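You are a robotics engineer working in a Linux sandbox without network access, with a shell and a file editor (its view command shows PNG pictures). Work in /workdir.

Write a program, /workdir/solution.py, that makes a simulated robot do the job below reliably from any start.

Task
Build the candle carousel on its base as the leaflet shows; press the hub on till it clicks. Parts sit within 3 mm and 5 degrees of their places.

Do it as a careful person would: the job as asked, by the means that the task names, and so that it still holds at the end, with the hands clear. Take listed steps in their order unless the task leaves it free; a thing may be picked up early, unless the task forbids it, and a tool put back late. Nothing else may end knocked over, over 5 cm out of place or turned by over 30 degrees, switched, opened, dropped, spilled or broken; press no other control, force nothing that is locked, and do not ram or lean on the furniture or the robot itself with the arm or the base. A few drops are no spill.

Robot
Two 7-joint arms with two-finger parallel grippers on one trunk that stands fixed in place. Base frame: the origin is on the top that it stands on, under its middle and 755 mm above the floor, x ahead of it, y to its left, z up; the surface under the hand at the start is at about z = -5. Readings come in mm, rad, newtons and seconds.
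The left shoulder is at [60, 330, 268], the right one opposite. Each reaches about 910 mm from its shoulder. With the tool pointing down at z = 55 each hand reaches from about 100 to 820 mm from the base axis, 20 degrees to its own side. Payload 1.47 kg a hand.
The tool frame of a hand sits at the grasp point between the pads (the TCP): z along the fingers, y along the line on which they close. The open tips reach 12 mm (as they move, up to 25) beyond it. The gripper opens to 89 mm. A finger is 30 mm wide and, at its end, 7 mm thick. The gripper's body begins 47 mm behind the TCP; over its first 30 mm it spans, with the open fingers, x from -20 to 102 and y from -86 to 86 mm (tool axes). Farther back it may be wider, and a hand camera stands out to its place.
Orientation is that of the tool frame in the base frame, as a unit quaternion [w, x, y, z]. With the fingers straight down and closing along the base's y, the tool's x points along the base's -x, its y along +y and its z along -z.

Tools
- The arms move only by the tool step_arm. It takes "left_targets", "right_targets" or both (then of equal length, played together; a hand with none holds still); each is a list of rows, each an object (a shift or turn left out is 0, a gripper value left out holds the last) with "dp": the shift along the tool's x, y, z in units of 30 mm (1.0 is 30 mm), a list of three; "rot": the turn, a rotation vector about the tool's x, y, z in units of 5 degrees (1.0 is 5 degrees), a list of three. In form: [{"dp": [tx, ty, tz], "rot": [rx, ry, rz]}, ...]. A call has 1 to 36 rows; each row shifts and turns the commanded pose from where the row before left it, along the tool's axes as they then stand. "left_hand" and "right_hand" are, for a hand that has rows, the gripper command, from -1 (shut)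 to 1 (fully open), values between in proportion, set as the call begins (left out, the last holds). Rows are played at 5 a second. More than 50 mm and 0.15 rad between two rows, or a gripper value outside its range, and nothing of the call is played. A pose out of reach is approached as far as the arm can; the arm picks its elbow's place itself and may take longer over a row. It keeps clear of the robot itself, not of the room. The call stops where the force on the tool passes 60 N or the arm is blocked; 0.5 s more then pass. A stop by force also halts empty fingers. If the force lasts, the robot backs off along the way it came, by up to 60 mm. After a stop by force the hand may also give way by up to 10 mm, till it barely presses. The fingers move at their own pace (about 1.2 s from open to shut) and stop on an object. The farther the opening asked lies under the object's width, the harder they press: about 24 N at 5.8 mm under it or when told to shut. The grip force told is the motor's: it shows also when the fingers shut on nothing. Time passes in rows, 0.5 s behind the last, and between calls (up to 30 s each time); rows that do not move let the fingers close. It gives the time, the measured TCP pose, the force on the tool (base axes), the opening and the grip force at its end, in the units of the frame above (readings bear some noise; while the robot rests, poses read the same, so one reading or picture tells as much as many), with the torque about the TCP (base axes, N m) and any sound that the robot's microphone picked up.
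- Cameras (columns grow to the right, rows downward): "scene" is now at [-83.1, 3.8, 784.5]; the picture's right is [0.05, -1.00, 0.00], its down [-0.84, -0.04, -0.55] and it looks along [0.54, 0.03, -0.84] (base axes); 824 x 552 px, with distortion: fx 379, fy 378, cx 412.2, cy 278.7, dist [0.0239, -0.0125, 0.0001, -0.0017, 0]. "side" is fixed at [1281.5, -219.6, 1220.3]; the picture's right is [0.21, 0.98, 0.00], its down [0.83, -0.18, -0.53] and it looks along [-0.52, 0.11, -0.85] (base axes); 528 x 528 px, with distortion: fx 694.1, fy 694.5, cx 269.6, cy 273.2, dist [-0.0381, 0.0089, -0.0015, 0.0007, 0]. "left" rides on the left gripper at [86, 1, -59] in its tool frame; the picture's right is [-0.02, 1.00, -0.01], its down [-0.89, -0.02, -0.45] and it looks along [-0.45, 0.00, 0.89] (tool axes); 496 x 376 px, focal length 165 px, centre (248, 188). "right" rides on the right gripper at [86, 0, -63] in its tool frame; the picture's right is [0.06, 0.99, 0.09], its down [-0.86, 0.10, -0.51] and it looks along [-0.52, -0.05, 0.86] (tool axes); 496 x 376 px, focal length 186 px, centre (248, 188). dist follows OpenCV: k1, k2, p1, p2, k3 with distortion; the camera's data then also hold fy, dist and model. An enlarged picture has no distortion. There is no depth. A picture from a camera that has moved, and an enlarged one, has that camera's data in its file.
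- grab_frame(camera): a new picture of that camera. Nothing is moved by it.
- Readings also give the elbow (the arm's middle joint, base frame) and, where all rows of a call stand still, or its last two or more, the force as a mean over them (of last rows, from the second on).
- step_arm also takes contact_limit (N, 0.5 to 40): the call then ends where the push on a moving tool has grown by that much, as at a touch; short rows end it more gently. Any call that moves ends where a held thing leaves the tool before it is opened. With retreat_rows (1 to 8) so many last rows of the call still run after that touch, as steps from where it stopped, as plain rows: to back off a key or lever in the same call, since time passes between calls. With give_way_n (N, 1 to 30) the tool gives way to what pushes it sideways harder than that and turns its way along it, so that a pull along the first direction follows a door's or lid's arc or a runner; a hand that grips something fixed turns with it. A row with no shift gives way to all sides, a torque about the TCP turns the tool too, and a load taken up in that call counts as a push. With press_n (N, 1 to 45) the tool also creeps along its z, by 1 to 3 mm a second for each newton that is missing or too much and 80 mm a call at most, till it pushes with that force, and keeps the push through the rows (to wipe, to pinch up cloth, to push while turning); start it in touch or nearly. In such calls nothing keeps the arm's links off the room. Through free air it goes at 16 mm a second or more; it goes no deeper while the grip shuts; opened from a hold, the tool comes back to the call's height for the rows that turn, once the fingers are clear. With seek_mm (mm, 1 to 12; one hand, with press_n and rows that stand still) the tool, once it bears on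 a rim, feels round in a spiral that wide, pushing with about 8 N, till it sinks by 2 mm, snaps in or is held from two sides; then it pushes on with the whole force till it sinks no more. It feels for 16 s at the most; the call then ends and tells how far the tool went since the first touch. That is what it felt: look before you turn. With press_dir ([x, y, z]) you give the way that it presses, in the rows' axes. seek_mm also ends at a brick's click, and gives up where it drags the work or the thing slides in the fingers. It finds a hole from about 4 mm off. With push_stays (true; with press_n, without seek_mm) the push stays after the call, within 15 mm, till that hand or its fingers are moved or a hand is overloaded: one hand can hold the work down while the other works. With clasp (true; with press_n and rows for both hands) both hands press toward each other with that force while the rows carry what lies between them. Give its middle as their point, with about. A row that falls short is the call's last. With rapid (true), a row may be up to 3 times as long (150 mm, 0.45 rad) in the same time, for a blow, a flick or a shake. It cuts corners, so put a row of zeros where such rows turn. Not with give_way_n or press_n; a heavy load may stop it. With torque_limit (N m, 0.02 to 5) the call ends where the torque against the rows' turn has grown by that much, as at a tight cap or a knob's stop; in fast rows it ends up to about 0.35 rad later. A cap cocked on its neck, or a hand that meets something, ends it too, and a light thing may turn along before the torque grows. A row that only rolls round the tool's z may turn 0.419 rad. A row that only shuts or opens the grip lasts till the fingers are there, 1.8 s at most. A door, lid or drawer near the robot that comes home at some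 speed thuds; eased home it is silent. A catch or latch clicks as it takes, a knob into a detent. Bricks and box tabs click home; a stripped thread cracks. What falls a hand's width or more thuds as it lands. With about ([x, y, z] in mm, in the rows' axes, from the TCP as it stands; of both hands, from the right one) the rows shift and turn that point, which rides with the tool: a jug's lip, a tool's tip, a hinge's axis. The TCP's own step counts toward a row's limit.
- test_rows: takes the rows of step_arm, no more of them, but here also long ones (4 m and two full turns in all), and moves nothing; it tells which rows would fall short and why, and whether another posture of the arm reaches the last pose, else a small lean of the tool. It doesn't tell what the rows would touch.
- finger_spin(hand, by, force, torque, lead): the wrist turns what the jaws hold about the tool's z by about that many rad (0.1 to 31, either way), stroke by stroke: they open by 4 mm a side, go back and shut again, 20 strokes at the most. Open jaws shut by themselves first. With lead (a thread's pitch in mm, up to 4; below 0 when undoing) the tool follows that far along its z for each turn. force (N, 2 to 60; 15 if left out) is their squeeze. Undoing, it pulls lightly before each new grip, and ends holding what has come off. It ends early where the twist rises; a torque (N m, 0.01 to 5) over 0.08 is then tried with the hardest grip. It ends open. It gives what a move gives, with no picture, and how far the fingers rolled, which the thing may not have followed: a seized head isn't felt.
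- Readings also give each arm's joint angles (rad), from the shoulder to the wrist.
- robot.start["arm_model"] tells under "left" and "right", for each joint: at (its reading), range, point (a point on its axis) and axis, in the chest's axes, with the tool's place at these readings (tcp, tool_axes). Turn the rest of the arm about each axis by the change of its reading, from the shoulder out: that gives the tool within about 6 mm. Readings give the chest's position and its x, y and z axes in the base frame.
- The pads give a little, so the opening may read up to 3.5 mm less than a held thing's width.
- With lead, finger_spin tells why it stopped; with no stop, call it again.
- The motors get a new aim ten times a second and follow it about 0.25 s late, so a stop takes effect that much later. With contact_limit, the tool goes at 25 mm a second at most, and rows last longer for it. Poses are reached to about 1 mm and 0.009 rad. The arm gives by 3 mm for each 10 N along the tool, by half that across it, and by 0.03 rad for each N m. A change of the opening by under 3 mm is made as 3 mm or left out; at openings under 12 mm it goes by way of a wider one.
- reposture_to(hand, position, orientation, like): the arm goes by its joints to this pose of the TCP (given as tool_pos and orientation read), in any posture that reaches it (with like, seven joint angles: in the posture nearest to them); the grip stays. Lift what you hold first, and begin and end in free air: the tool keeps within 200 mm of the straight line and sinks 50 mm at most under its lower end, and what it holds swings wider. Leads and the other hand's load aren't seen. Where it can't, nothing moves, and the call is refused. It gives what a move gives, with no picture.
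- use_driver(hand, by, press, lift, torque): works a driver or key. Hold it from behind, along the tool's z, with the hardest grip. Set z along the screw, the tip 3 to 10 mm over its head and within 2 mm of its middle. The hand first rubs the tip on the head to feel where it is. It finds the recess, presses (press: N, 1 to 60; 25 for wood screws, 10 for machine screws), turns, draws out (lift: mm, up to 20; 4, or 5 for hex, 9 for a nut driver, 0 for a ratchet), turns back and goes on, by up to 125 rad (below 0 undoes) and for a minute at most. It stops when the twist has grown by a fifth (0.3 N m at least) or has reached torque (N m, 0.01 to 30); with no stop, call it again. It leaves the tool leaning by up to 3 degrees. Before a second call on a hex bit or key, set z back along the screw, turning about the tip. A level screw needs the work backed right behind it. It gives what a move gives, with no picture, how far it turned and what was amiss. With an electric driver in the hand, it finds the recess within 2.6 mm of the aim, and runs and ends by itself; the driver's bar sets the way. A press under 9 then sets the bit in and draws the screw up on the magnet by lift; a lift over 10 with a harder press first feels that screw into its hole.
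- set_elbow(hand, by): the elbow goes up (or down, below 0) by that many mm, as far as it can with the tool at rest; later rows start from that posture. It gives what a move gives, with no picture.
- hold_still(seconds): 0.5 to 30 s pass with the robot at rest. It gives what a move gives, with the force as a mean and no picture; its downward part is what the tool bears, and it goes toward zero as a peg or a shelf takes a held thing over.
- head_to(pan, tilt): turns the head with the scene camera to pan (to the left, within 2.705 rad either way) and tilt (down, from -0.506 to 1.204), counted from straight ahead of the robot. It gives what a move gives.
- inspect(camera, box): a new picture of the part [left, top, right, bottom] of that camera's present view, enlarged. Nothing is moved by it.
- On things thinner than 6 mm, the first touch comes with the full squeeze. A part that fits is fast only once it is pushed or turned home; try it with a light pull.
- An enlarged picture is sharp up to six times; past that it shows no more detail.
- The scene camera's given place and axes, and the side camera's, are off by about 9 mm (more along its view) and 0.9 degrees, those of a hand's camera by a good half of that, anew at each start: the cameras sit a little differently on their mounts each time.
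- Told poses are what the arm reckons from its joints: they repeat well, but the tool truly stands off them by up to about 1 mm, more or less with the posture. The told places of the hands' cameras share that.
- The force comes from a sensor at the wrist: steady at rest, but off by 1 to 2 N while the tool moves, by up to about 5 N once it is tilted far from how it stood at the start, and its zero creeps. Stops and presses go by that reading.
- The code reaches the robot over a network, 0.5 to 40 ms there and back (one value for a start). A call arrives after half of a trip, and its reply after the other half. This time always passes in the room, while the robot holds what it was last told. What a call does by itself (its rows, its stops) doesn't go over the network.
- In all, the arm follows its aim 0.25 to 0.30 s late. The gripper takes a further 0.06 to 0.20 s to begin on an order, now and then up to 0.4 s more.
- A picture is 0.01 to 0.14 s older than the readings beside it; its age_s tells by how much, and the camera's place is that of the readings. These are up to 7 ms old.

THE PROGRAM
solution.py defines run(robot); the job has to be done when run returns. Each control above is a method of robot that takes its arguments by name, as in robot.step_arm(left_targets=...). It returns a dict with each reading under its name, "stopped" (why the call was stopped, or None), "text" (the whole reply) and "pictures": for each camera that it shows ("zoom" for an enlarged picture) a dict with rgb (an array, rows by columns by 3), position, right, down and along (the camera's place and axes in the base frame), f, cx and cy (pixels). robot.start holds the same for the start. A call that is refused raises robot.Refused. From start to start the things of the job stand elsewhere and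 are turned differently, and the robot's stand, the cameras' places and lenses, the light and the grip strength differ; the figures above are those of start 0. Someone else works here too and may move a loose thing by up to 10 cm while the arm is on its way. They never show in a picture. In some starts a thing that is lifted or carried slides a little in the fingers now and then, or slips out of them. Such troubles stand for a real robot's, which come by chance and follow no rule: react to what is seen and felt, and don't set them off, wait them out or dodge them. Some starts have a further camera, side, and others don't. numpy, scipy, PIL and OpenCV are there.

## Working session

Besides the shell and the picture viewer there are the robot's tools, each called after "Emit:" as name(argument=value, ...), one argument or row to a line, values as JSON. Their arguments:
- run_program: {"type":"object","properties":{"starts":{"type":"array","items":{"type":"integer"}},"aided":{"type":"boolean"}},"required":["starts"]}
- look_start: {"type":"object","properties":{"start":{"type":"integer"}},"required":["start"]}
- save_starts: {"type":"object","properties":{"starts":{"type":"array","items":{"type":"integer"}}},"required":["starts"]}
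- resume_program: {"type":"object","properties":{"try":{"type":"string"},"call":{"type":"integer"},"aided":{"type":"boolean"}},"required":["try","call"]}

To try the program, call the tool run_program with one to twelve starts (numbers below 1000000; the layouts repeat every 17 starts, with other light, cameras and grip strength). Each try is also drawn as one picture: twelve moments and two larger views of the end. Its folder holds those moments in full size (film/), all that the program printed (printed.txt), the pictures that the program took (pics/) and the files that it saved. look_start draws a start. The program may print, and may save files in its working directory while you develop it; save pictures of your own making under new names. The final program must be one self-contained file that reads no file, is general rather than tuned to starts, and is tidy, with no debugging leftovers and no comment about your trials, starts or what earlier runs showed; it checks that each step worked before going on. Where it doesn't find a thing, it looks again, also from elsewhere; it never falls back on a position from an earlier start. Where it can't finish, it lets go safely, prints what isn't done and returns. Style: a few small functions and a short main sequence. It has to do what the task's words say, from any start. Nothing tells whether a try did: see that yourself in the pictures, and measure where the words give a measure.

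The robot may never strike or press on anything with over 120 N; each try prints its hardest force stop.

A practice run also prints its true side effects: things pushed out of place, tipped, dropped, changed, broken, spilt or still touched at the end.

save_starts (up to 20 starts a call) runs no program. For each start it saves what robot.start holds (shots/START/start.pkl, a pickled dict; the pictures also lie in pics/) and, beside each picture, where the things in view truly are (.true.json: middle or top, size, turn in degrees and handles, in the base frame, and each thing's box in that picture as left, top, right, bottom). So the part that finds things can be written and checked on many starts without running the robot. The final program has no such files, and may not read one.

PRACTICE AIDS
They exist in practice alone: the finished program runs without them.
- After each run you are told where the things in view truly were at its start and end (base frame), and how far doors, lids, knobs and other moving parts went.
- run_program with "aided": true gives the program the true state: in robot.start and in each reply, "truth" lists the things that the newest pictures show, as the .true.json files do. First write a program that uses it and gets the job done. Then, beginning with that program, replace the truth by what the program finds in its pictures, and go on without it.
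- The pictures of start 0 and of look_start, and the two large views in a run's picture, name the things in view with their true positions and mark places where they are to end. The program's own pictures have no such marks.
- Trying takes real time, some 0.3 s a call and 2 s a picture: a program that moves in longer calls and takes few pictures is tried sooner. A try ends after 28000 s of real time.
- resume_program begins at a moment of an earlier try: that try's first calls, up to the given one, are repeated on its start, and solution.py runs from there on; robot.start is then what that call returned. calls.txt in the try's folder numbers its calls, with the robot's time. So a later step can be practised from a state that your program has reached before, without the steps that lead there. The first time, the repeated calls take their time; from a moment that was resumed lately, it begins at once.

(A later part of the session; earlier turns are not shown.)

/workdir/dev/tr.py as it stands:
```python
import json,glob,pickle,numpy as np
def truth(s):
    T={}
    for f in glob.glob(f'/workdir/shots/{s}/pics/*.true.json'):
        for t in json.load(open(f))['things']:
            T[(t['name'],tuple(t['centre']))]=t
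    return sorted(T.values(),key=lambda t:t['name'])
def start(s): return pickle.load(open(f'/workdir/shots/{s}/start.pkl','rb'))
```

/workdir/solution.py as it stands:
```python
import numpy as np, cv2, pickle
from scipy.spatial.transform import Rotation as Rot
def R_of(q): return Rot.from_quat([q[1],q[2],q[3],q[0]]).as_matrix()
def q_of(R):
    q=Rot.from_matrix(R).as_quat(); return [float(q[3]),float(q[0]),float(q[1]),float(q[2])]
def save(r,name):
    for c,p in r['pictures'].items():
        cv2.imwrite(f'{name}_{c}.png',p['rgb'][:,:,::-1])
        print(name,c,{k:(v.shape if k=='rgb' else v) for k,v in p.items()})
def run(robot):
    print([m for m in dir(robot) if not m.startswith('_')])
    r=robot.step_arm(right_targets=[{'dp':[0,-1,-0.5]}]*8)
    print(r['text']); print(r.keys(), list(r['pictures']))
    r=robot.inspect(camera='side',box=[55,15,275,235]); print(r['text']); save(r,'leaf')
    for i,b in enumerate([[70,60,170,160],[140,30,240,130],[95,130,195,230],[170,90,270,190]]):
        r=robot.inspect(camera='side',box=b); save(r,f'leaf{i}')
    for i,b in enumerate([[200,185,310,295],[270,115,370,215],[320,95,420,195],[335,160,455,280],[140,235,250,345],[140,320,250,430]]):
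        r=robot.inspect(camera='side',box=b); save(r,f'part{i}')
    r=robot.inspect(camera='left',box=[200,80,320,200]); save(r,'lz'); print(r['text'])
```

```bash
cd /workdir/dev; python3 -c "
from tr import *
for s in [0,17,34,1,18,2,19,3,20,4,21,6,23,15,32,49,1000,1001,5000,77777,123456,999999]:
    T=truth(s); d=start(s)
    print('==',s,s%17,'side' in d['pictures'],' '.join('%s%s/%d/%d'%(t['name'].split()[-1][:4],str([int(x) for x in t['centre']]).replace(' ',''),t['yaw'],t['tilt']) for t in T if t['name'].split()[-1] in ('base','fir','snowman','turntable') or t['tilt']>3))
"; python3 -c "import cv2,scipy,numpy;print(cv2.__version__,scipy.__version__,numpy.__version__)"; pip list 2>/dev/null | head -30; which gcc g++ cc
```

```text
== 0 0 True base[454,-78,31]/-59/0 fir[386,57,48]/120/0 snow[351,118,43]/120/0 turn[232,214,75]/-160/0 vane[495,-276,13]/-15/19 vane[780,-277,15]/148/6
== 17 0 True base[454,-78,31]/-59/0 fir[386,57,48]/120/0 snow[351,118,43]/120/0 turn[232,214,75]/-160/0 vane[495,-276,13]/-16/19 vane[779,-274,15]/145/9
== 34 0 True base[454,-78,31]/-59/0 fir[386,57,48]/120/0 snow[351,118,43]/120/0 turn[232,214,75]/-160/0 vane[493,-273,16]/-13/4 vane[785,-268,12]/130/10
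== 1 1 True base[513,-173,36]/81/0 fir[542,-24,48]/101/0 snow[502,51,43]/-129/0 turn[522,174,80]/-180/0
== 18 1 True base[513,-173,36]/81/0 fir[542,-24,48]/101/0 snow[502,51,43]/-129/0 turn[522,174,80]/-180/0
== 2 2 True base[502,-71,33]/-168/0 fir[704,-76,45]/-145/0 snow[671,32,40]/131/0 turn[435,337,77]/-69/0 vane[726,-211,17]/124/7 vane[465,-316,10]/-79/12
== 19 2 True base[502,-71,33]/-168/0 fir[704,-76,45]/-145/0 snow[671,32,40]/131/0 turn[435,337,77]/-69/0 vane[723,-215,19]/128/16 vane[466,-315,10]/-79/11
== 3 3 True base[463,-73,27]/131/0 fir[338,44,44]/-160/0 snow[367,95,15]/83/96 turn[205,141,71]/-133/0
== 20 3 True base[463,-73,27]/131/0 fir[338,44,44]/-160/0 snow[366,95,15]/83/96 turn[205,141,71]/-133/0
== 4 4 True base[515,-101,35]/88/0 fir[436,49,48]/8/0 snow[528,96,23]/121/96 turn[351,272,79]/-148/0 vane[705,-208,13]/100/32 vane[705,-420,16]/153/19 teal[675,-32,18]/133/35
== 21 4 True base[515,-101,35]/88/0 fir[436,49,48]/8/0 snow[525,96,23]/121/96 turn[351,272,79]/-148/0 vane[704,-205,13]/100/32 vane[705,-420,16]/153/19 teal[675,-32,18]/132/35
== 6 6 True base[531,-133,32]/-106/0 fir[490,49,44]/-62/0 snow[583,113,39]/-175/0 turn[524,272,76]/127/0 vane[702,-166,7]/-118/59 vane[242,-314,4]/-34/33 vane[630,-375,13]/-178/19
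== 23 6 True base[531,-133,32]/-106/0 fir[490,49,44]/-62/0 snow[583,113,39]/-175/0 turn[524,272,76]/127/0 vane[704,-166,7]/-117/56 vane[236,-315,4]/-35/33 vane[631,-374,13]/-178/19
== 15 15 True base[449,-27,35]/140/0 fir[304,88,48]/-109/0 snow[545,96,31]/21/0 turn[130,127,76]/103/12 vane[517,-257,27]/-52/7 vane[605,-371,29]/-53/5
== 32 15 True base[517,-28,35]/134/0 fir[304,88,48]/-109/0 leaf[656,-307,91]/123/99 snow[545,96,31]/21/0 turn[130,127,76]/103/13 vane[658,-147,27]/-53/6
== 49 15 True base[574,-10,36]/149/8 fir[304,88,48]/-109/0 leaf[652,-285,94]/123/98 snow[546,98,31]/34/0 turn[130,127,76]/103/13
== 1000 14 True base[520,-91,33]/109/0 fir[434,59,45]/164/0 snow[528,60,40]/-180/0 turn[350,239,77]/-130/0 vane[756,-374,11]/-104/32
4.12.0 1.16.1 2.3.5Traceback (most recent call last):
  File "<string>", line 4, in <module>
    T=truth(s); d=start(s)
                  ~~~~~^^^
  File "/workdir/dev/tr.py", line 8, in start
    def start(s): return pickle.load(open(f'/workdir/shots/{s}/start.pkl','rb'))
                                     ~~~~^^^^^^^^^^^^^^^^^^^^^^^^^^^^^^^^^^^^^^
FileNotFoundError: [Errno 2] No such file or directory: '/workdir/shots/1001/start.pkl'
which: no gcc in (/usr/local/sbin:/usr/local/bin:/usr/sbin:/usr/bin:/sbin:/bin)
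which: no g++ in (/usr/local/sbin:/usr/local/bin:/usr/sbin:/usr/bin:/sbin:/bin)
which: no cc in (/usr/local/sbin:/usr/local/bin:/usr/sbin:/usr/bin:/sbin:/bin)
```

```bash
cd /workdir/dev; python3 -c "
from tr import *
import cv2
for s in [5000,77777,123456,999999]:
    T=truth(s); d=start(s)
    print('==',s,s%17,'side' in d['pictures'],' '.join('%s%s/%d/%d'%(t['name'].split()[-1][:4],str([int(x) for x in t['centre']]).replace(' ',''),t['yaw'],t['tilt']) for t in T if t['name'].split()[-1] in ('base','fir','snowman','turntable') or t['tilt']>3))
print([t for t in truth(32) if 'leaf' in t['name']])
ims=[start(s)['pictures']['side']['rgb'][:,:,::-1] for s in [15,32,49]]
cv2.imwrite('v.png',np.hstack(ims))
"
```

```text
== 5000 2 True base[502,-71,33]/-168/0 fir[704,-76,45]/-145/0 snow[671,32,40]/131/0 turn[435,336,77]/-69/0 vane[730,-213,16]/122/9 vane[465,-314,10]/-80/12
== 77777 2 True base[502,-71,33]/-168/0 fir[704,-76,45]/-145/0 snow[671,32,40]/131/0 turn[435,336,77]/-69/0 vane[727,-212,17]/124/7 vane[466,-314,10]/-79/12
== 123456 2 True base[502,-71,33]/-168/0 fir[704,-76,45]/-145/0 snow[671,32,40]/131/0 turn[435,336,77]/-69/0 vane[723,-215,19]/128/14 vane[465,-313,10]/-78/11
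== 999999 8 True base[463,-225,27]/64/0 fir[475,-86,39]/-25/0 snow[471,2,39]/-178/0 turn[479,188,71]/-44/0 vane[550,-425,5]/79/32
[{'name': 'carousel leaflet', 'centre': [656.0, -307.0, 91.0], 'size': [420.0, 193.0, 265.0], 'yaw': 123.0, 'tilt': 99, 'foot_top_z': [-33.0, 216.0], 'box': [37, 161, 185, 315]}]
```

View /workdir/dev/v.png

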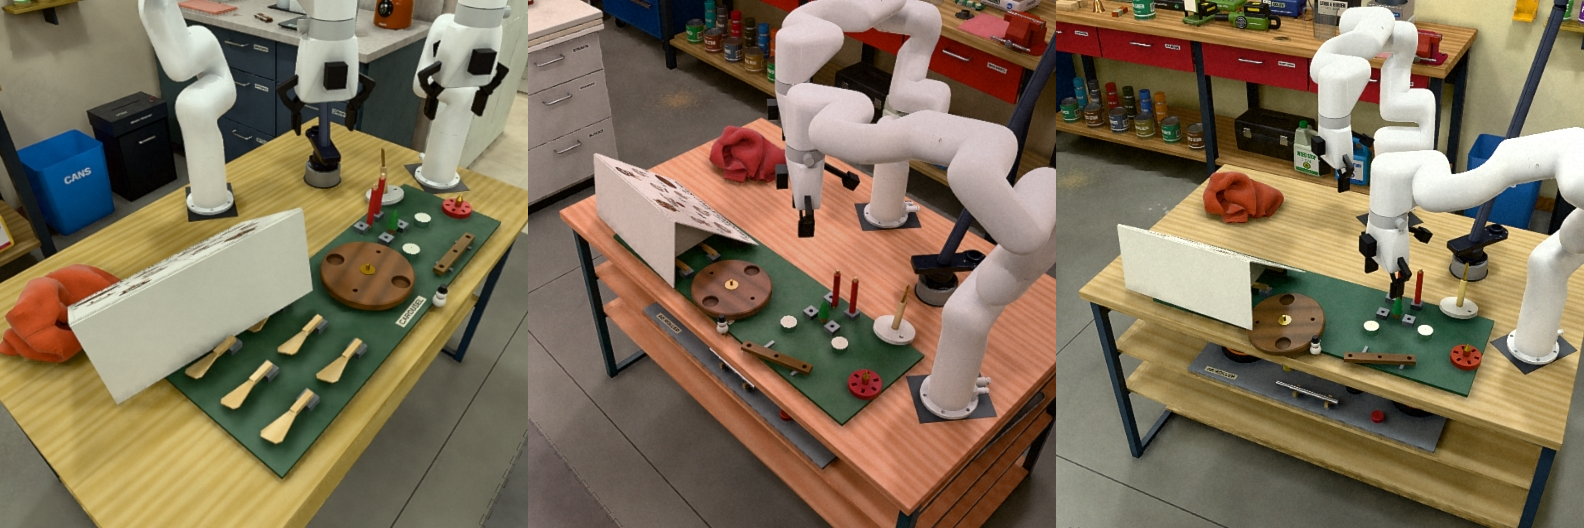

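```bash
cd /workdir/dev; cat > xlib.py <<'E'
import numpy as np, cv2, pickle, time
from scipy.spatial.transform import Rotation as Rot
np.set_printoptions(precision=2,suppress=True,linewidth=160)
def R_of(q): return Rot.from_quat([q[1],q[2],q[3],q[0]]).as_matrix()
def q_of(R):
    q=Rot.from_matrix(R).as_quat(); return [float(q[3]),float(q[0]),float(q[1]),float(q[2])]
def Rz(a): return Rot.from_euler('z',a,degrees=True).as_matrix()
def Ry(a): return Rot.from_euler('y',a,degrees=True).as_matrix()
def Rx(a): return Rot.from_euler('x',a,degrees=True).as_matrix()
DOWN=np.diag([-1.,1,-1])
def down(yaw=0,pitch=0,roll=0): return Rz(yaw)@DOWN@Ry(pitch)@Rx(roll)
class X:
    def __init__(s,robot): s.r=robot; s.last=robot.start; s.log=[]
    def pose(s,h): return np.array(s.last[h+'_tool_pos'],float),R_of(s.last[h+'_orientation'])
    def rows(s,h,p,R,step=30,astep=0.12):
        p0,R0=s.pose(h); p=np.array(p,float)
        rv=Rot.from_matrix(R0.T@R).as_rotvec()
        n=int(max(1,np.ceil(np.linalg.norm(p-p0)/step),np.ceil(np.linalg.norm(rv)/astep)))
        rows=[];Rk=R0
        for k in range(n):
            rows.append({'dp':(Rk.T@(p-p0)/n/30).tolist(),'rot':(rv/n/np.radians(5)).tolist()})
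            Rk=Rk@Rot.from_rotvec(rv/n).as_matrix()
        return rows
    def step(s,h,rows,grip=None,**k):
        if grip is not None: k[h+'_hand']=grip
        s.last=s.r.step_arm(**{h+'_targets':rows},**k)
        if s.last['stopped']: print('STOPPED',s.last['stopped'])
        return s.last
    def move(s,h,p,R=None,step=30,grip=None,**k):
        if R is None: R=s.pose(h)[1]
        rows=s.rows(h,p,R,step)
        for i in range(0,len(rows),36): s.step(h,rows[i:i+36],grip,**k)
        p1,R1=s.pose(h)
        return p1-p,np.degrees(Rot.from_matrix(R1@R.T).as_rotvec())
    def grip(s,h,mm):
        return s.step(h,[{}],float(np.clip(mm/89*2-1,-1,1)))
    def state(s,h):
        L=s.last; return f"t{L['t']} p{np.array(L[h+'_tool_pos'])} F{np.array(L[h+'_force'])} M{np.array(L[h+'_moment'])} gap{L[h+'_finger_gap']} g{L[h+'_grasp_force']} stop:{L['stopped']}"
    def keep(s,name,h,r,key):
        p=dict(r['pictures'][key]); p['name']=name; p['hand']=h; p['truth']=r.get('truth')
        if h in('left','right'): p['tool']=s.pose(h); p['gap']=s.last[h+'_finger_gap']; p['q']=s.last[h+'_joint angles']
        s.log.append(p); return p
    def shot(s,name,h):
        return s.keep(name,h,s.r.grab_frame(camera=h),h)
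    def cam(s,h):
        c=s.r.start['pictures'][h]; p0=np.array(s.r.start[h+'_tool_pos']);R0=R_of(s.r.start[h+'_orientation'])
        p,R=s.pose(h); M=R@R0.T
        return dict(c,position=p+M@(c['position']-p0),right=M@c['right'],down=M@c['down'],along=M@c['along'])
    def zoom(s,name,h,P,half):
        c=s.cam(h); d=np.array(P)-c['position']; z=d@c['along']
        u=c['cx']+c['f']*d@c['right']/z; v=c['cy']+c['f']*d@c['down']/z; w=half*c['f']/z
        box=[max(0,u-w*1.319),max(0,v-w),min(496,u+w*1.319),min(376,v+w)]
        return s.keep(name,h,s.r.inspect(camera=h,box=[int(round(b)) for b in box]),'zoom')
    def aim(s,h,P,dist,R):
        """camera looks at P from dist with tool orientation R"""
        c=s.cam(h); p,R0=s.pose(h); ct=R0.T@(c['position']-p); al=R0.T@c['along']
        return np.array(P)-R@(ct+dist*al)
    def save(s): pickle.dump(s.log,open('log.pkl','wb'))
E
cat > e1.py <<'E'
def run(robot):
    x=X(robot); h='left'
    print(robot.start['truth'][:2] if isinstance(robot.start['truth'],list) else robot.start['truth'])
    t0=time.time()
    x.move('right',[420,-430,380],down(0))
    # motion fidelity
    for d in ([0,0,0],[10,0,0],[0.5,0,0],[0.5,0,0],[0,0.3,0],[0,0,-1],[0,0,0],[0,0,-40],[0,0,0],[0,0,0]):
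        p,R=x.pose(h); e=x.move(h,p+d,down(0)); print(d,e,x.last['t'])
    print('time',time.time()-t0); t0=time.time()
    B=np.array([454,-78,40.])
    for i,(yaw,pit,dist) in enumerate([(0,0,300),(0,-27,260),(-60,0,300),(-120,0,300),(-120,-27,230),(40,0,300)]):
        R=down(yaw,pit); p=x.aim(h,B,dist,R)
        if yaw==40: x.move(h,[400,0,280],down(-30))
        print(p,x.move(h,p,R),x.last[h+'_joint angles'],x.last[h+'_elbow'])
        x.shot(f'base{i}',h); x.zoom(f'basez{i}',h,B,115)
    print('time',time.time()-t0); t0=time.time()
    x.move(h,[400,100,280],down(0))
    for n,P,half,views in [('turn',[232,214,50],90,[(0,-27,330),(-70,0,280),(90,0,280)]),
        ('hub',[400,341,30],45,[(0,-27,200),(0,0,190),(0,25,200)]),
        ('beam',[486,179,20],75,[(30,-27,220)]),
        ('tea',[374,235,20],28,[(0,20,200)])]:
        for i,(yaw,pit,dist) in enumerate(views):
            R=down(yaw,pit); p=x.aim(h,P,dist,R); print(n,p,x.move(h,p,R))
            x.zoom(f'{n}{i}',h,P,half)
    x.shot('full',h)
    print('time',time.time()-t0); t0=time.time()
    x.save()
E
cat xlib.py e1.py > ../solution.py; python3 -c "
from xlib import *
for pit in (-27,0,25): print(pit, down(0,pit)@[-.45,0,.89], down(0,pit)@[0,0,1])"
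```

```text
-27 [ 0.81  0.   -0.59] [ 0.45  0.   -0.89]
0 [ 0.45  0.   -0.89] [ 0.  0. -1.]
25 [ 0.03  0.   -1.  ] [-0.42  0.   -0.91]
```

```bash
cd /workdir/dev; sed -i 's/,-27,/,27,/g; s/(0,25,200)/(0,-25,200)/; s/(0,20,200)/(0,-25,200)/' e1.py; cat xlib.py e1.py > ../solution.py
```

```text
(no output)
```

Emit:
run_program(
  starts=[0],
  aided=true,
)

```text
start 0: the program ran to its end; ended at 44 s after 48 calls; force stops 0; side effects: none; picture: runs/005_start0/film.png
truly, at the start (base frame, mm): carousel base middle [454.0, -78.0, 31.0], turned -59.0 degrees; carousel turntable middle [232.0, 214.0, 75.0], turned -160.0 degrees; carousel fir middle [386.0, 57.0, 48.0], turned 120.0 degrees; carousel snowman middle [351.0, 118.0, 43.0], turned 120.0 degrees; tealight middle [442.0, 150.0, 18.0], turned -94.0 degrees; carousel post middle [325.0, 22.0, 73.0], turned 120.0 degrees; tealight middle [374.0, 235.0, 18.0], turned 17.0 degrees; carousel post middle [290.0, 83.0, 73.0], turned 120.0 degrees; carousel beam middle [486.0, 179.0, 20.0], turned -60.0 degrees; carousel vane middle [683.0, -195.0, 25.0], turned -60.0 degrees; carousel vane middle [605.0, -240.0, 25.0], turned -60.0 degrees; carousel vane middle [495.0, -276.0, 13.0], turned -15.0 degrees; carousel vane middle [780.0, -277.0, 15.0], turned 148.0 degrees; carousel vane middle [678.0, -365.0, 25.0], turned -60.0 degrees; carousel vane middle [600.0, -411.0, 25.0], turned -60.0 degrees; vane hub middle [400.0, 341.0, 32.0], turned -91.0 degrees
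truly, at the end (base frame, mm): carousel base middle [454.0, -78.0, 31.0], turned -59.0 degrees; carousel turntable middle [232.0, 214.0, 75.0], turned -160.0 degrees; carousel fir middle [386.0, 57.0, 48.0], turned 120.0 degrees; carousel snowman middle [351.0, 118.0, 43.0], turned 120.0 degrees; tealight middle [442.0, 150.0, 18.0], turned -94.0 degrees; carousel post middle [325.0, 22.0, 73.0], turned 120.0 degrees; tealight middle [374.0, 235.0, 18.0], turned 17.0 degrees; carousel post middle [290.0, 83.0, 73.0], turned 120.0 degrees; carousel beam middle [486.0, 179.0, 20.0], turned -60.0 degrees; carousel vane middle [683.0, -195.0, 25.0], turned -60.0 degrees; carousel vane middle [605.0, -240.0, 25.0], turned -60.0 degrees; carousel vane middle [495.0, -276.0, 13.0], turned -15.0 degrees; carousel vane middle [780.0, -277.0, 15.0], turned 148.0 degrees; carousel vane middle [678.0, -365.0, 25.0], turned -60.0 degrees; carousel vane middle [600.0, -411.0, 25.0], turned -60.0 degrees; vane hub middle [400.0, 341.0, 32.0], turned -91.0 degrees
100.0, 100.0, 136.0], 'yaw': -160.0, 'tilt': 0, 'foot_top_z': [7.0, 143.0]}]
[0, 0, 0] (array([0.1, 0. , 0. ]), array([0.  , 0.  , 0.23])) 3.3
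[10, 0, 0] (array([-0.1, -0.4, -0.1]), array([ 0.  ,  0.  , -0.34])) 4.2
[0.5, 0, 0] (array([-0.5, -0.3,  0. ]), array([0.  , 0.  , 0.11])) 5.0
[0.5, 0, 0] (array([ 0.6,  0.2, -0.3]), array([0.  , 0.  , 0.11])) 5.7
[0, 0.3, 0] (array([-0.1, -0.4,  0. ]), array([0.  , 0.  , 0.11])) 6.4
[0, 0, -1] (array([0., 0., 1.]), array([0.  , 0.  , 0.11])) 7.2
[0, 0, 0] (array([ 0.1, -0.1, -0.9]), array([ 0.  ,  0.  , -0.34])) 7.9
[0, 0, -40] (array([0. , 0.8, 0.8]), array([0.  , 0.  , 0.11])) 8.9
[0, 0, 0] (array([-0.1,  0. , -0.2]), array([0.  , 0.  , 0.11])) 9.6
[0, 0, 0] (array([ 0. , -0.1,  0.1]), array([0.  , 0.  , 0.11])) 10.3
time 6.8116679191589355
[405.57 -77.35 250.02] (array([-1.27, -0.45, -0.42]), array([ 0.23,  0.  , -0.34])) [1.007, 0.204, -0.152, 1.726, 0.03, 1.216, -2.299] [125.8, 241.0, 544.0]
[505.89 -77.51 209.12] (array([0.31, 0.51, 2.48]), array([-0.47, -0.29, -0.  ])) [0.654, 1.005, -0.122, 0.567, 0.384, 1.951, -2.499] [282.1, 168.0, 381.1]
[430.35 -35.73 250.02] (array([ 0.05, -0.37, -1.82]), array([ 0.45, -0.13, -0.1 ])) [-0.337, 0.487, 1.353, 1.763, -0.501, 1.304, -3.058] [216.1, 330.0, 522.0]
[478.78 -36.39 250.02] (array([-30.18,   1.29,  -3.12]), array([-0.17,  0.3 , 37.06])) [-0.119, 1.557, 2.157, 1.623, -1.515, 2.152, -3.061] [356.0, 321.0, 301.1]
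[ 428.49 -122.93  179.12] (array([18.21, 85.73, 67.08]), array([-26.39,   5.84,  36.07])) [-0.082, 1.59, 2.194, 1.613, -1.553, 2.199, -3.061] [356.0, 311.8, 293.0]
[ 416.48 -108.63  250.02] (array([-1.08,  0.23,  0.48]), array([0.07, 0.15, 0.13])) [0.08, 1.48, 2.098, 1.47, -1.52, 2.105, -0.853] [345.1, 261.9, 321.0]
time 14.457812070846558
turn [284.43 214.77 289.11] (array([-0.83, -0.87,  0.59]), array([ 0.14, -0.18,  0.08]))
turn [219.03 251.3  242.13] (array([ 4.17, -1.9 ,  2.47]), array([0.83, 1.38, 3.92]))
turn [231.43 174.51 242.13] (array([-7.93, 66.49,  1.87]), array([  -1.57,    1.57, -139.02]))
hub [451.43 341.25 139.13] (array([1.47, 0.35, 0.37]), array([ 0.05, -0.04,  0.22]))
hub [400.75 341.21 141.64] (array([-0.55, -0.81,  0.36]), array([ 0.  , -0.23, -0.23]))
hub [345.67 341.25 137.71] (array([-0.37,  0.55, -0.31]), array([-0.17,  0.18, -0.27]))
beam [530.5  205.08 149.12] (array([ 1.2 , -0.28, -0.32]), array([0.17, 0.11, 0.11]))
tea [319.67 235.25 127.71] (array([-0.97,  0.35,  0.09]), array([ 0.14, -0.41, -0.09]))
time 18.033214807510376
```

```bash
cd /workdir/dev; cat > mont.py <<'E'
import sys,pickle,cv2,numpy as np
def mont(ims,cols=3,out='/workdir/dev/v.png',scale=1):
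    h=max(i.shape[0] for i in ims); w=max(i.shape[1] for i in ims)
    ims=[cv2.copyMakeBorder(i,0,h-i.shape[0],0,w-i.shape[1],cv2.BORDER_CONSTANT) for i in ims]
    while len(ims)%cols: ims.append(np.zeros_like(ims[0]))
    m=np.vstack([np.hstack(ims[i:i+cols]) for i in range(0,len(ims),cols)])
    if scale!=1: m=cv2.resize(m,None,fx=scale,fy=scale,interpolation=cv2.INTER_AREA if scale<1 else cv2.INTER_CUBIC)
    cv2.imwrite(out,m)
def lab(p):
    im=p['rgb'][:,:,::-1].copy(); cv2.putText(im,p['name'],(5,18),0,0.6,(0,255,255),2); return im
if __name__=='__main__':
    import re
    L=pickle.load(open(f'/workdir/runs/{sys.argv[1]}/log.pkl','rb'))
    mont([lab(p) for p in L if re.match(sys.argv[2],p['name'])],int(sys.argv[3]),scale=float(sys.argv[4]) if len(sys.argv)>4 else 1)
E
python3 mont.py 005_start0 'basez[0125]|turn|hub|beam|tea' 3; head -3 ../runs/005_start0/printed.txt
```

```text
[{'name': 'carousel base', 'centre': [454.0, -78.0, 31.0], 'size': [200.0, 200.0, 48.0], 'yaw': -59.0, 'tilt': 0, 'foot_top_z': [7.0, 55.0]}, {'name': 'carousel turntable', 'centre': [232.0, 214.0, 75.0], 'size': [100.0, 100.0, 136.0], 'yaw': -160.0, 'tilt': 0, 'foot_top_z': [7.0, 143.0]}]
[0, 0, 0] (array([0.1, 0. , 0. ]), array([0.  , 0.  , 0.23])) 3.3
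[10, 0, 0] (array([-0.1, -0.4, -0.1]), array([ 0.  ,  0.  , -0.34])) 4.2
```

View /workdir/dev/v.png

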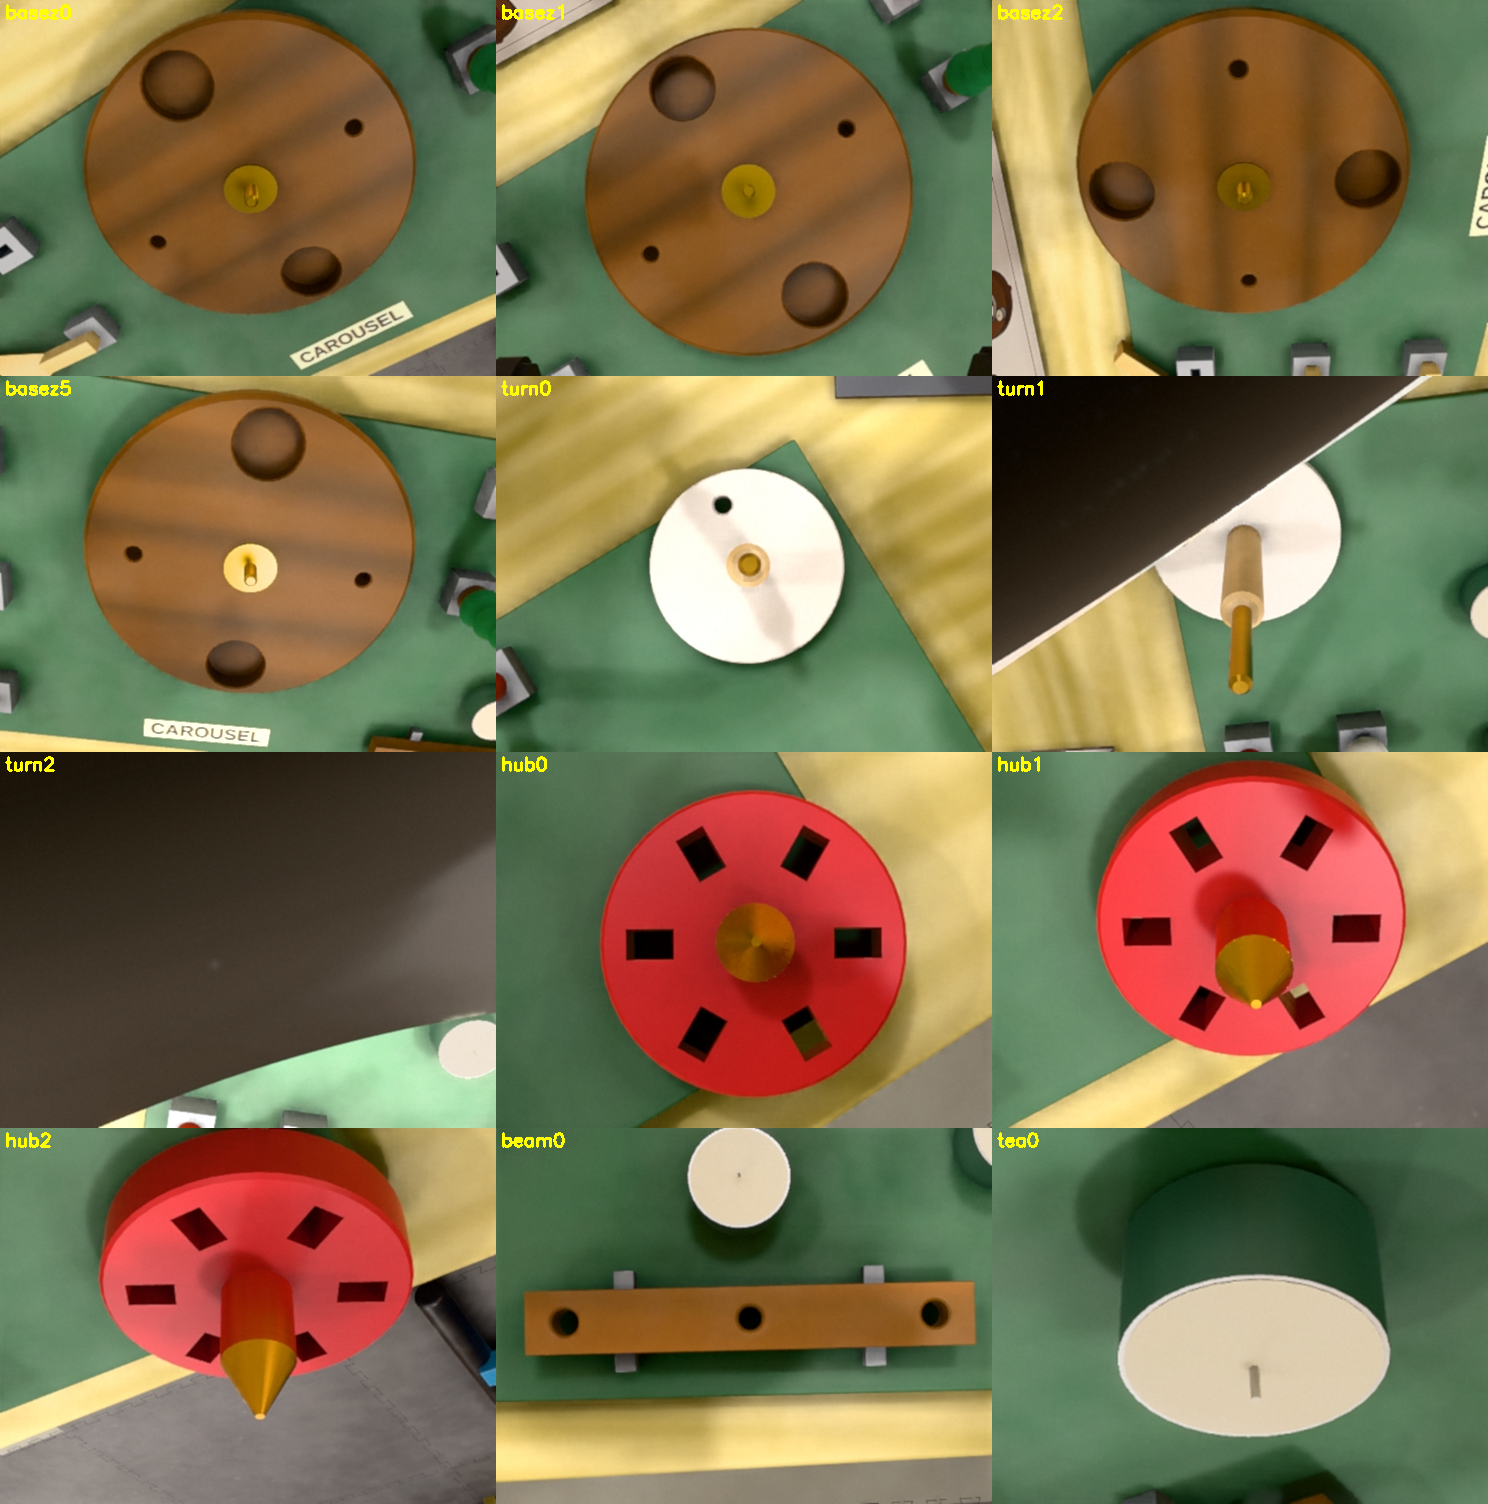

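```bash
cd /workdir/dev
python3 -c "
from tr import *
import numpy as np
c=start(0)['pictures']['side']
def bp(u,v,z):
    d=c['along']+(u-c['cx'])/c['f']*c['right']+(v-c['cy'])/c['f']*c['down']; return c['position']+d*(z-c['position'][2])/d[2]
print(bp(65,110,265),bp(236,19,265),bp(133,237,5))
"
```

```text
[ 265.97051221 -401.21072431  265.        ] [ 74.82160783 -36.3279103  265.        ] [ 395.74068837 -329.49347183    5.        ]
```

```bash
cd /workdir/dev; cat >> xlib.py <<'E'
class Kin:
    def __init__(s,start,h):
        m=start['arm_model'][h]; s.at=np.array(m['at']); s.range=np.array(m['range'])
        C=np.array(start['chest axes']).T; o=np.array(start['chest position'])
        s.pt=np.array(m['point'])@C.T+o; s.ax=np.array(m['axis'])@C.T; s.ax/=np.linalg.norm(s.ax,axis=1)[:,None]
        s.tcp=C@m['tcp']+o; s.R=C@np.array(m['tool_axes']).T
    def fk(s,q):
        Rs=Rot.from_rotvec(s.ax*(q-s.at)[:,None]).as_matrix(); R=np.eye(3); t=np.zeros(3); P=[];A=[]
        for i in range(7):
            P.append(R@s.pt[i]+t); A.append(R@s.ax[i]); t=t+R@(s.pt[i]-Rs[i]@s.pt[i]); R=R@Rs[i]
        return R@s.tcp+t,R@s.R,np.array(P),np.array(A)
    def ik(s,p,R,q3=0.):
        az=np.arctan2(p[1]-s.pt[0][1],p[0]-s.pt[0][0])
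        q=np.array([az*s.ax[0][2],0,q3,1.8,0,1.3,0]); 
        _,R0,_,A=s.fk(q); x=R0.T@R[:,0]; q[6]=np.arctan2(x[1],x[0])*np.sign(A[6]@R0[:,2])
        for it in range(40):
            t,Rq,P,A=s.fk(q); e=np.r_[(p-t)/300,Rot.from_matrix(R@Rq.T).as_rotvec()]
            if np.abs(e).max()<1e-3: break
            J=np.vstack([np.cross(A,t-P).T/300,A.T]); J[:,2]=0
            d=J.T@np.linalg.solve(J@J.T+1e-3*np.eye(6),e); q+=d*min(1,.5/np.abs(d).max())
        else: return None
        q[6]=(q[6]+np.pi)%(2*np.pi)-np.pi
        return q
def goto(x,h,p,R):
    q=Kin(x.r.start,h).ik(np.array(p,float),R)
    try:
        x.last=x.r.reposture_to(hand=h,position=[float(v) for v in p],orientation=q_of(R),**({} if q is None else {'like':q.tolist()}))
    except x.r.Refused as e: print('REFUSED',p,q,e); return False
    p1,R1=x.pose(h); print('goto t',x.last['t'],'err',p1-p,np.degrees(Rot.from_matrix(R1@R.T).as_rotvec()),'q',q,'got',np.array(x.last[h+'_joint angles']),x.last['stopped'] or '')
    return True
E
cat > e2.py <<'E'
def run(robot):
    x=X(robot); h='right'
    goto(x,'left',[400,330,330],down(30))
    goto(x,h,[520,-200,330],down(90))
    C=np.array([235,-183,135.]); R=down(209,-33)
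    if goto(x,h,x.aim(h,C,290,R),R):
        x.shot('leaf',h)
        u=np.array([-191,365,0])/412; v=np.array([130,72,-260])/299; O=np.array([266,-401,265.])
        for i,(a,b,hf) in enumerate([(157,75,42),(262,75,42),(367,75,42),(52,155,42),(157,155,42),(262,155,42),(367,155,42),(105,245,52),(315,245,52)]):
            x.zoom(f'leaf{i}',h,O+a*u+b*v,hf)
    goto(x,h,[560,-250,300],down(120))
    V=np.array([600,-411,25.])
    for i,(yaw,pit,dist) in enumerate([(30,27,220),(30,-35,200),(120,-35,200),(210,-35,200),(300,-35,200)]):
        R=down(yaw,pit); p=x.aim(h,V,dist,R)
        if goto(x,h,p+[0,0,60],R):
            x.move(h,p,R); x.zoom(f'vane{i}',h,V,48); x.move(h,p+[0,0,60],R)
    goto(x,h,[450,-420,330],down(30))
    h='left'
    for n,P,half,views in [('fir',[386,57,50],45,[(180,-40,190)]),('snow',[351,118,45],45,[(240,-40,190)]),('post',[290,83,75],75,[(240,-40,260)]),('turn',[232,214,70],80,[(200,-35,260)])]:
        for i,(yaw,pit,dist) in enumerate(views):
            R=down(yaw,pit); p=x.aim(h,P,dist,R)
            if goto(x,h,p+[0,0,80],R):
                x.move(h,p,R); x.zoom(f'{n}{i}',h,P,half); x.move(h,p+[0,0,80],R)
    goto(x,'left',[520,150,330],down(90))
    G=np.array([520,150,370.]); h='right'; R=down(90,-63)
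    if goto(x,h,x.aim(h,G,330,R),R):
        for g in (89,50,25,0):
            x.grip('left',g); print(x.state('left')); x.zoom(f'grip{g}',h,G,90); x.shot(f'own{g}','left')
        x.grip('left',30)
        goto(x,'left',[520,150,330],down(180)); x.zoom('gripside',h,G+[0,0,70],160)
    x.save()
E
cat xlib.py e2.py > ../solution.py; python3 -c "
from xlib import *;from tr import *
s=start(0)
for h in ('left','right'):
    k=Kin(s,h); print(k.fk(np.array(s[h+'_joint angles']))[0],s[h+'_tool_pos'])
    t=time.time()
    for y in (0,90,180,270): print(h,y,k.ik(np.array([450,0,100.]),down(y)))
    print(time.time()-t)
"
```

```text
[433.94 163.39 296.73] [433.9, 162.9, 296.2]
left 0 [ 0.7   0.3   0.    2.05  0.    0.79 -2.44]
left 90 [ 0.7   0.3   0.    2.05  0.    0.79 -0.87]
left 180 [0.7  0.3  0.   2.05 0.   0.79 0.7 ]
left 270 [0.7  0.3  0.   2.05 0.   0.79 2.27]
0.004049062728881836
[ 424.8  -185.18  264.64] [424.6, -184.8, 263.7]
right 0 [ 0.7   0.3   0.    2.05 -0.    0.79 -2.44]
right 90 [ 0.7   0.3   0.    2.05 -0.    0.79  2.27]
right 180 [ 0.7   0.3   0.    2.05 -0.    0.79  0.7 ]
right 270 [ 0.7   0.3   0.    2.05 -0.    0.79 -0.87]
0.003007650375366211
```

Emit:
run_program(
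  starts=[0],
)

```text
start 0: the program ran to its end; ended at 68 s after 65 calls; force stops 0; side effects: none; picture: runs/006_start0/film.png
truly, at the start (base frame, mm): carousel base middle [454.0, -78.0, 31.0], turned -59.0 degrees; carousel turntable middle [232.0, 214.0, 75.0], turned -160.0 degrees; carousel fir middle [386.0, 57.0, 48.0], turned 120.0 degrees; carousel snowman middle [351.0, 118.0, 43.0], turned 120.0 degrees; tealight middle [442.0, 150.0, 18.0], turned -94.0 degrees; carousel post middle [325.0, 22.0, 73.0], turned 120.0 degrees; tealight middle [374.0, 235.0, 18.0], turned 17.0 degrees; carousel post middle [290.0, 83.0, 73.0], turned 120.0 degrees; carousel beam middle [486.0, 179.0, 20.0], turned -60.0 degrees; carousel vane middle [683.0, -195.0, 25.0], turned -60.0 degrees; carousel vane middle [605.0, -240.0, 25.0], turned -60.0 degrees; carousel vane middle [495.0, -276.0, 13.0], turned -15.0 degrees; carousel vane middle [780.0, -277.0, 15.0], turned 148.0 degrees; carousel vane middle [678.0, -365.0, 25.0], turned -60.0 degrees; carousel vane middle [600.0, -411.0, 25.0], turned -60.0 degrees; vane hub middle [400.0, 341.0, 32.0], turned -91.0 degrees
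truly, at the end (base frame, mm): carousel base middle [454.0, -78.0, 31.0], turned -59.0 degrees; carousel turntable middle [232.0, 214.0, 75.0], turned -160.0 degrees; carousel fir middle [386.0, 57.0, 48.0], turned 120.0 degrees; carousel snowman middle [351.0, 118.0, 43.0], turned 120.0 degrees; tealight middle [442.0, 150.0, 18.0], turned -94.0 degrees; carousel post middle [325.0, 22.0, 73.0], turned 120.0 degrees; tealight middle [374.0, 235.0, 18.0], turned 17.0 degrees; carousel post middle [290.0, 83.0, 73.0], turned 120.0 degrees; carousel beam middle [486.0, 179.0, 20.0], turned -60.0 degrees; carousel vane middle [683.0, -195.0, 25.0], turned -60.0 degrees; carousel vane middle [605.0, -240.0, 25.0], turned -60.0 degrees; carousel vane middle [495.0, -276.0, 13.0], turned -15.0 degrees; carousel vane middle [780.0, -277.0, 15.0], turned 148.0 degrees; carousel vane middle [678.0, -365.0, 25.0], turned -60.0 degrees; carousel vane middle [600.0, -411.0, 25.0], turned -60.0 degrees; vane hub middle [400.0, 341.0, 32.0], turned -91.0 degrees
.01  1.39  1.85] 
goto t 10.1 err [-0.54 -0.39  0.22] [0.18 0.06 0.18] q [0.56 0.17 0.   1.75 0.03 1.8  0.06] got [0.55 0.16 0.02 1.75 0.03 1.8  0.05] 
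goto t 12.2 err [ 0.1 -0.5 -0.1] [ 0.1  -0.06 -0.  ] q [ 0.16  0.09  0.    1.72 -0.    1.32  1.21] got [ 0.24  0.09 -0.09  1.73  0.01  1.32  1.2 ] 
goto t 14.5 err [-0.18  0.27 -1.08] [-0.04  0.14 -0.22] q [ 0.01  0.76  0.    0.98 -0.23  1.8   2.62] got [ 0.03  0.77 -0.04  0.98 -0.21  1.8   2.61] 
goto t 19.7 err [ 0.04 -0.06 -0.15] [-0.06  0.03  0.24] q [-0.35 -0.04  0.    2.42  0.96  0.56  1.49] got [-0.3  -0.04 -0.04  2.41  0.96  0.56  1.49] 
goto t 24.5 err [ 0.96 -0.16 -0.05] [ 0.09 -0.27  0.07] q [-0.42  1.04  0.    0.67  0.37  1.92  0.67] got [-0.42  1.04  0.02  0.67  0.35  1.92  0.67] 
REFUSED [ 669.94 -381.36  165.05] None it found no way there; nothing moved
goto t 30.4 err [-0.36  0.56 -1.15] [-0.09 -0.02 -0.02] q [ 0.16  0.11  0.    2.21 -0.86  0.79 -1.32] got [ 0.1   0.11  0.06  2.21 -0.87  0.79 -1.31] 
goto t 37.3 err [ 0.2 -0.4 -0.7] [ 0.14 -0.08 -0.09] q [-0.23 -0.27  0.    2.03 -0.    1.38  2.39] got [-0.19 -0.27 -0.03  2.03 -0.01  1.38  2.4 ] 
goto t 41.4 err [-0.48 -0.29  0.1 ] [-0.11 -0.12  0.04] q [0.45 0.6  0.   1.29 0.3  1.89 0.45] got [ 0.47  0.59 -0.03  1.29  0.31  1.89  0.44] 
goto t 45.7 err [0.12 0.76 0.3 ] [-0.04 -0.26  0.26] q [ 0.05 -0.13  0.    2.31  0.63  1.37  0.84] got [ 0.13 -0.14 -0.08  2.32  0.62  1.36  0.85] 
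goto t 49.1 err [-0.03 -0.01 -0.35] [ 0.09 -0.06  0.17] q [-0.02 -0.29  0.    2.3   0.58  1.55  0.89] got [ 0.   -0.3  -0.02  2.31  0.58  1.54  0.9 ] 
goto t 52.7 err [0.1  0.62 0.39] [-0.1  -0.03 -0.03] q [ 0.05 -0.14  0.    2.07  0.23  1.78  0.38] got [ 0.07 -0.14 -0.02  2.07  0.23  1.78  0.38] 
goto t 57.5 err [0.  0.1 0.3] [ 0.24  0.24 -0.16] q [ 0.37  0.05  0.    1.69  0.    1.4  -1.2 ] got [ 0.25  0.05  0.13  1.68 -0.01  1.41 -1.19] 
goto t 59.5 err [ 0.27  0.66 -0.76] [-0.   -0.02  0.18] q [ 0.09 -0.1   0.    2.    1.15  1.34  1.31] got [ 0.12 -0.09 -0.02  2.    1.15  1.34  1.31] 
t60.3 p[520.1 150.2 330.2] F[ 0.2 -0.2 -0.2] M[0.03 0.04 0.  ] gap88.8 g0.1 stop:None
t61.6 p[520.1 150.1 330.1] F[ 0.3 -0.2 -0.2] M[0.04 0.04 0.  ] gap50.1 g0.1 stop:None
t62.8 p[520.1 150.2 330.1] F[ 0.3 -0.1 -0.1] M[0.02 0.04 0.  ] gap24.9 g0.1 stop:None
t64.0 p[520.1 150.2 330. ] F[ 0.3 -0.1 -0.1] M[0.02 0.04 0.  ] gap0.0 g19.8 stop:None
goto t 67.8 err [-0.3 -0.1  0. ] [-0.11  0.   -0.11] q [0.37 0.05 0.   1.69 0.   1.4  0.37] got [ 0.27  0.05  0.1   1.69 -0.    1.4   0.38]
```

```bash
cd /workdir/dev; python3 mont.py 006_start0 'leaf\d' 3
```

```text
(no output)
```

View /workdir/dev/v.png

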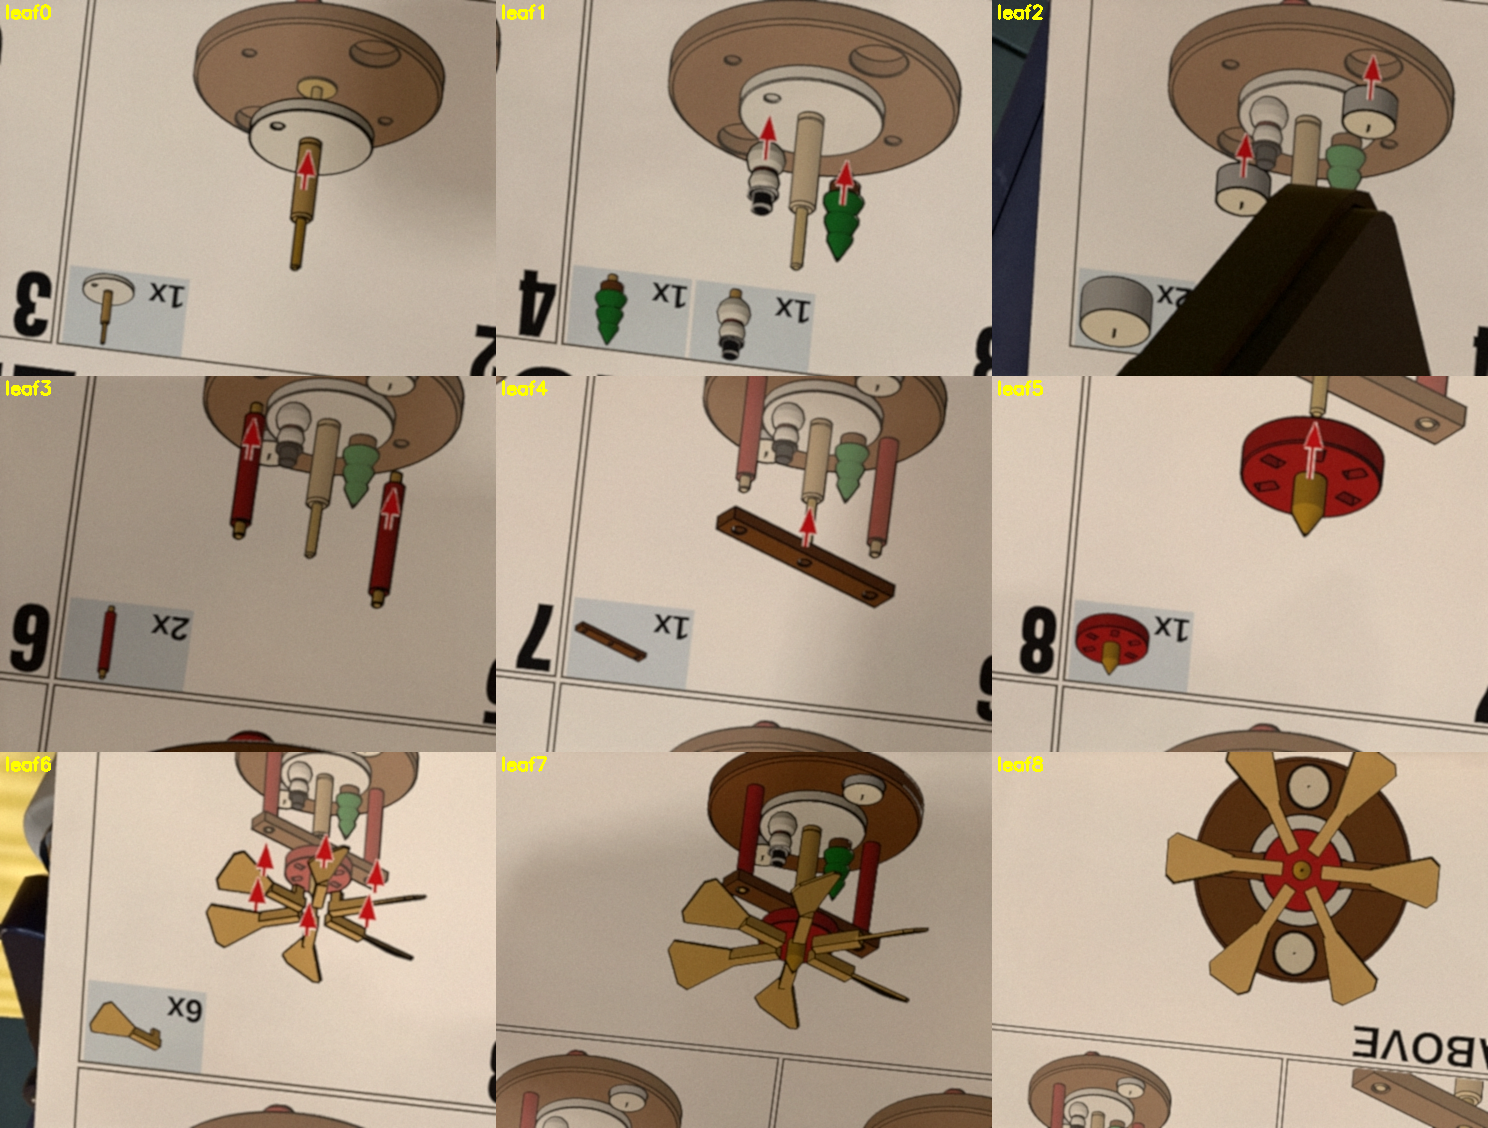

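```bash
cd /workdir/dev; python3 mont.py 006_start0 'vane|fir|snow|post|turn|grip89|grip25|gripside|own25' 3
```

```text
(no output)
```

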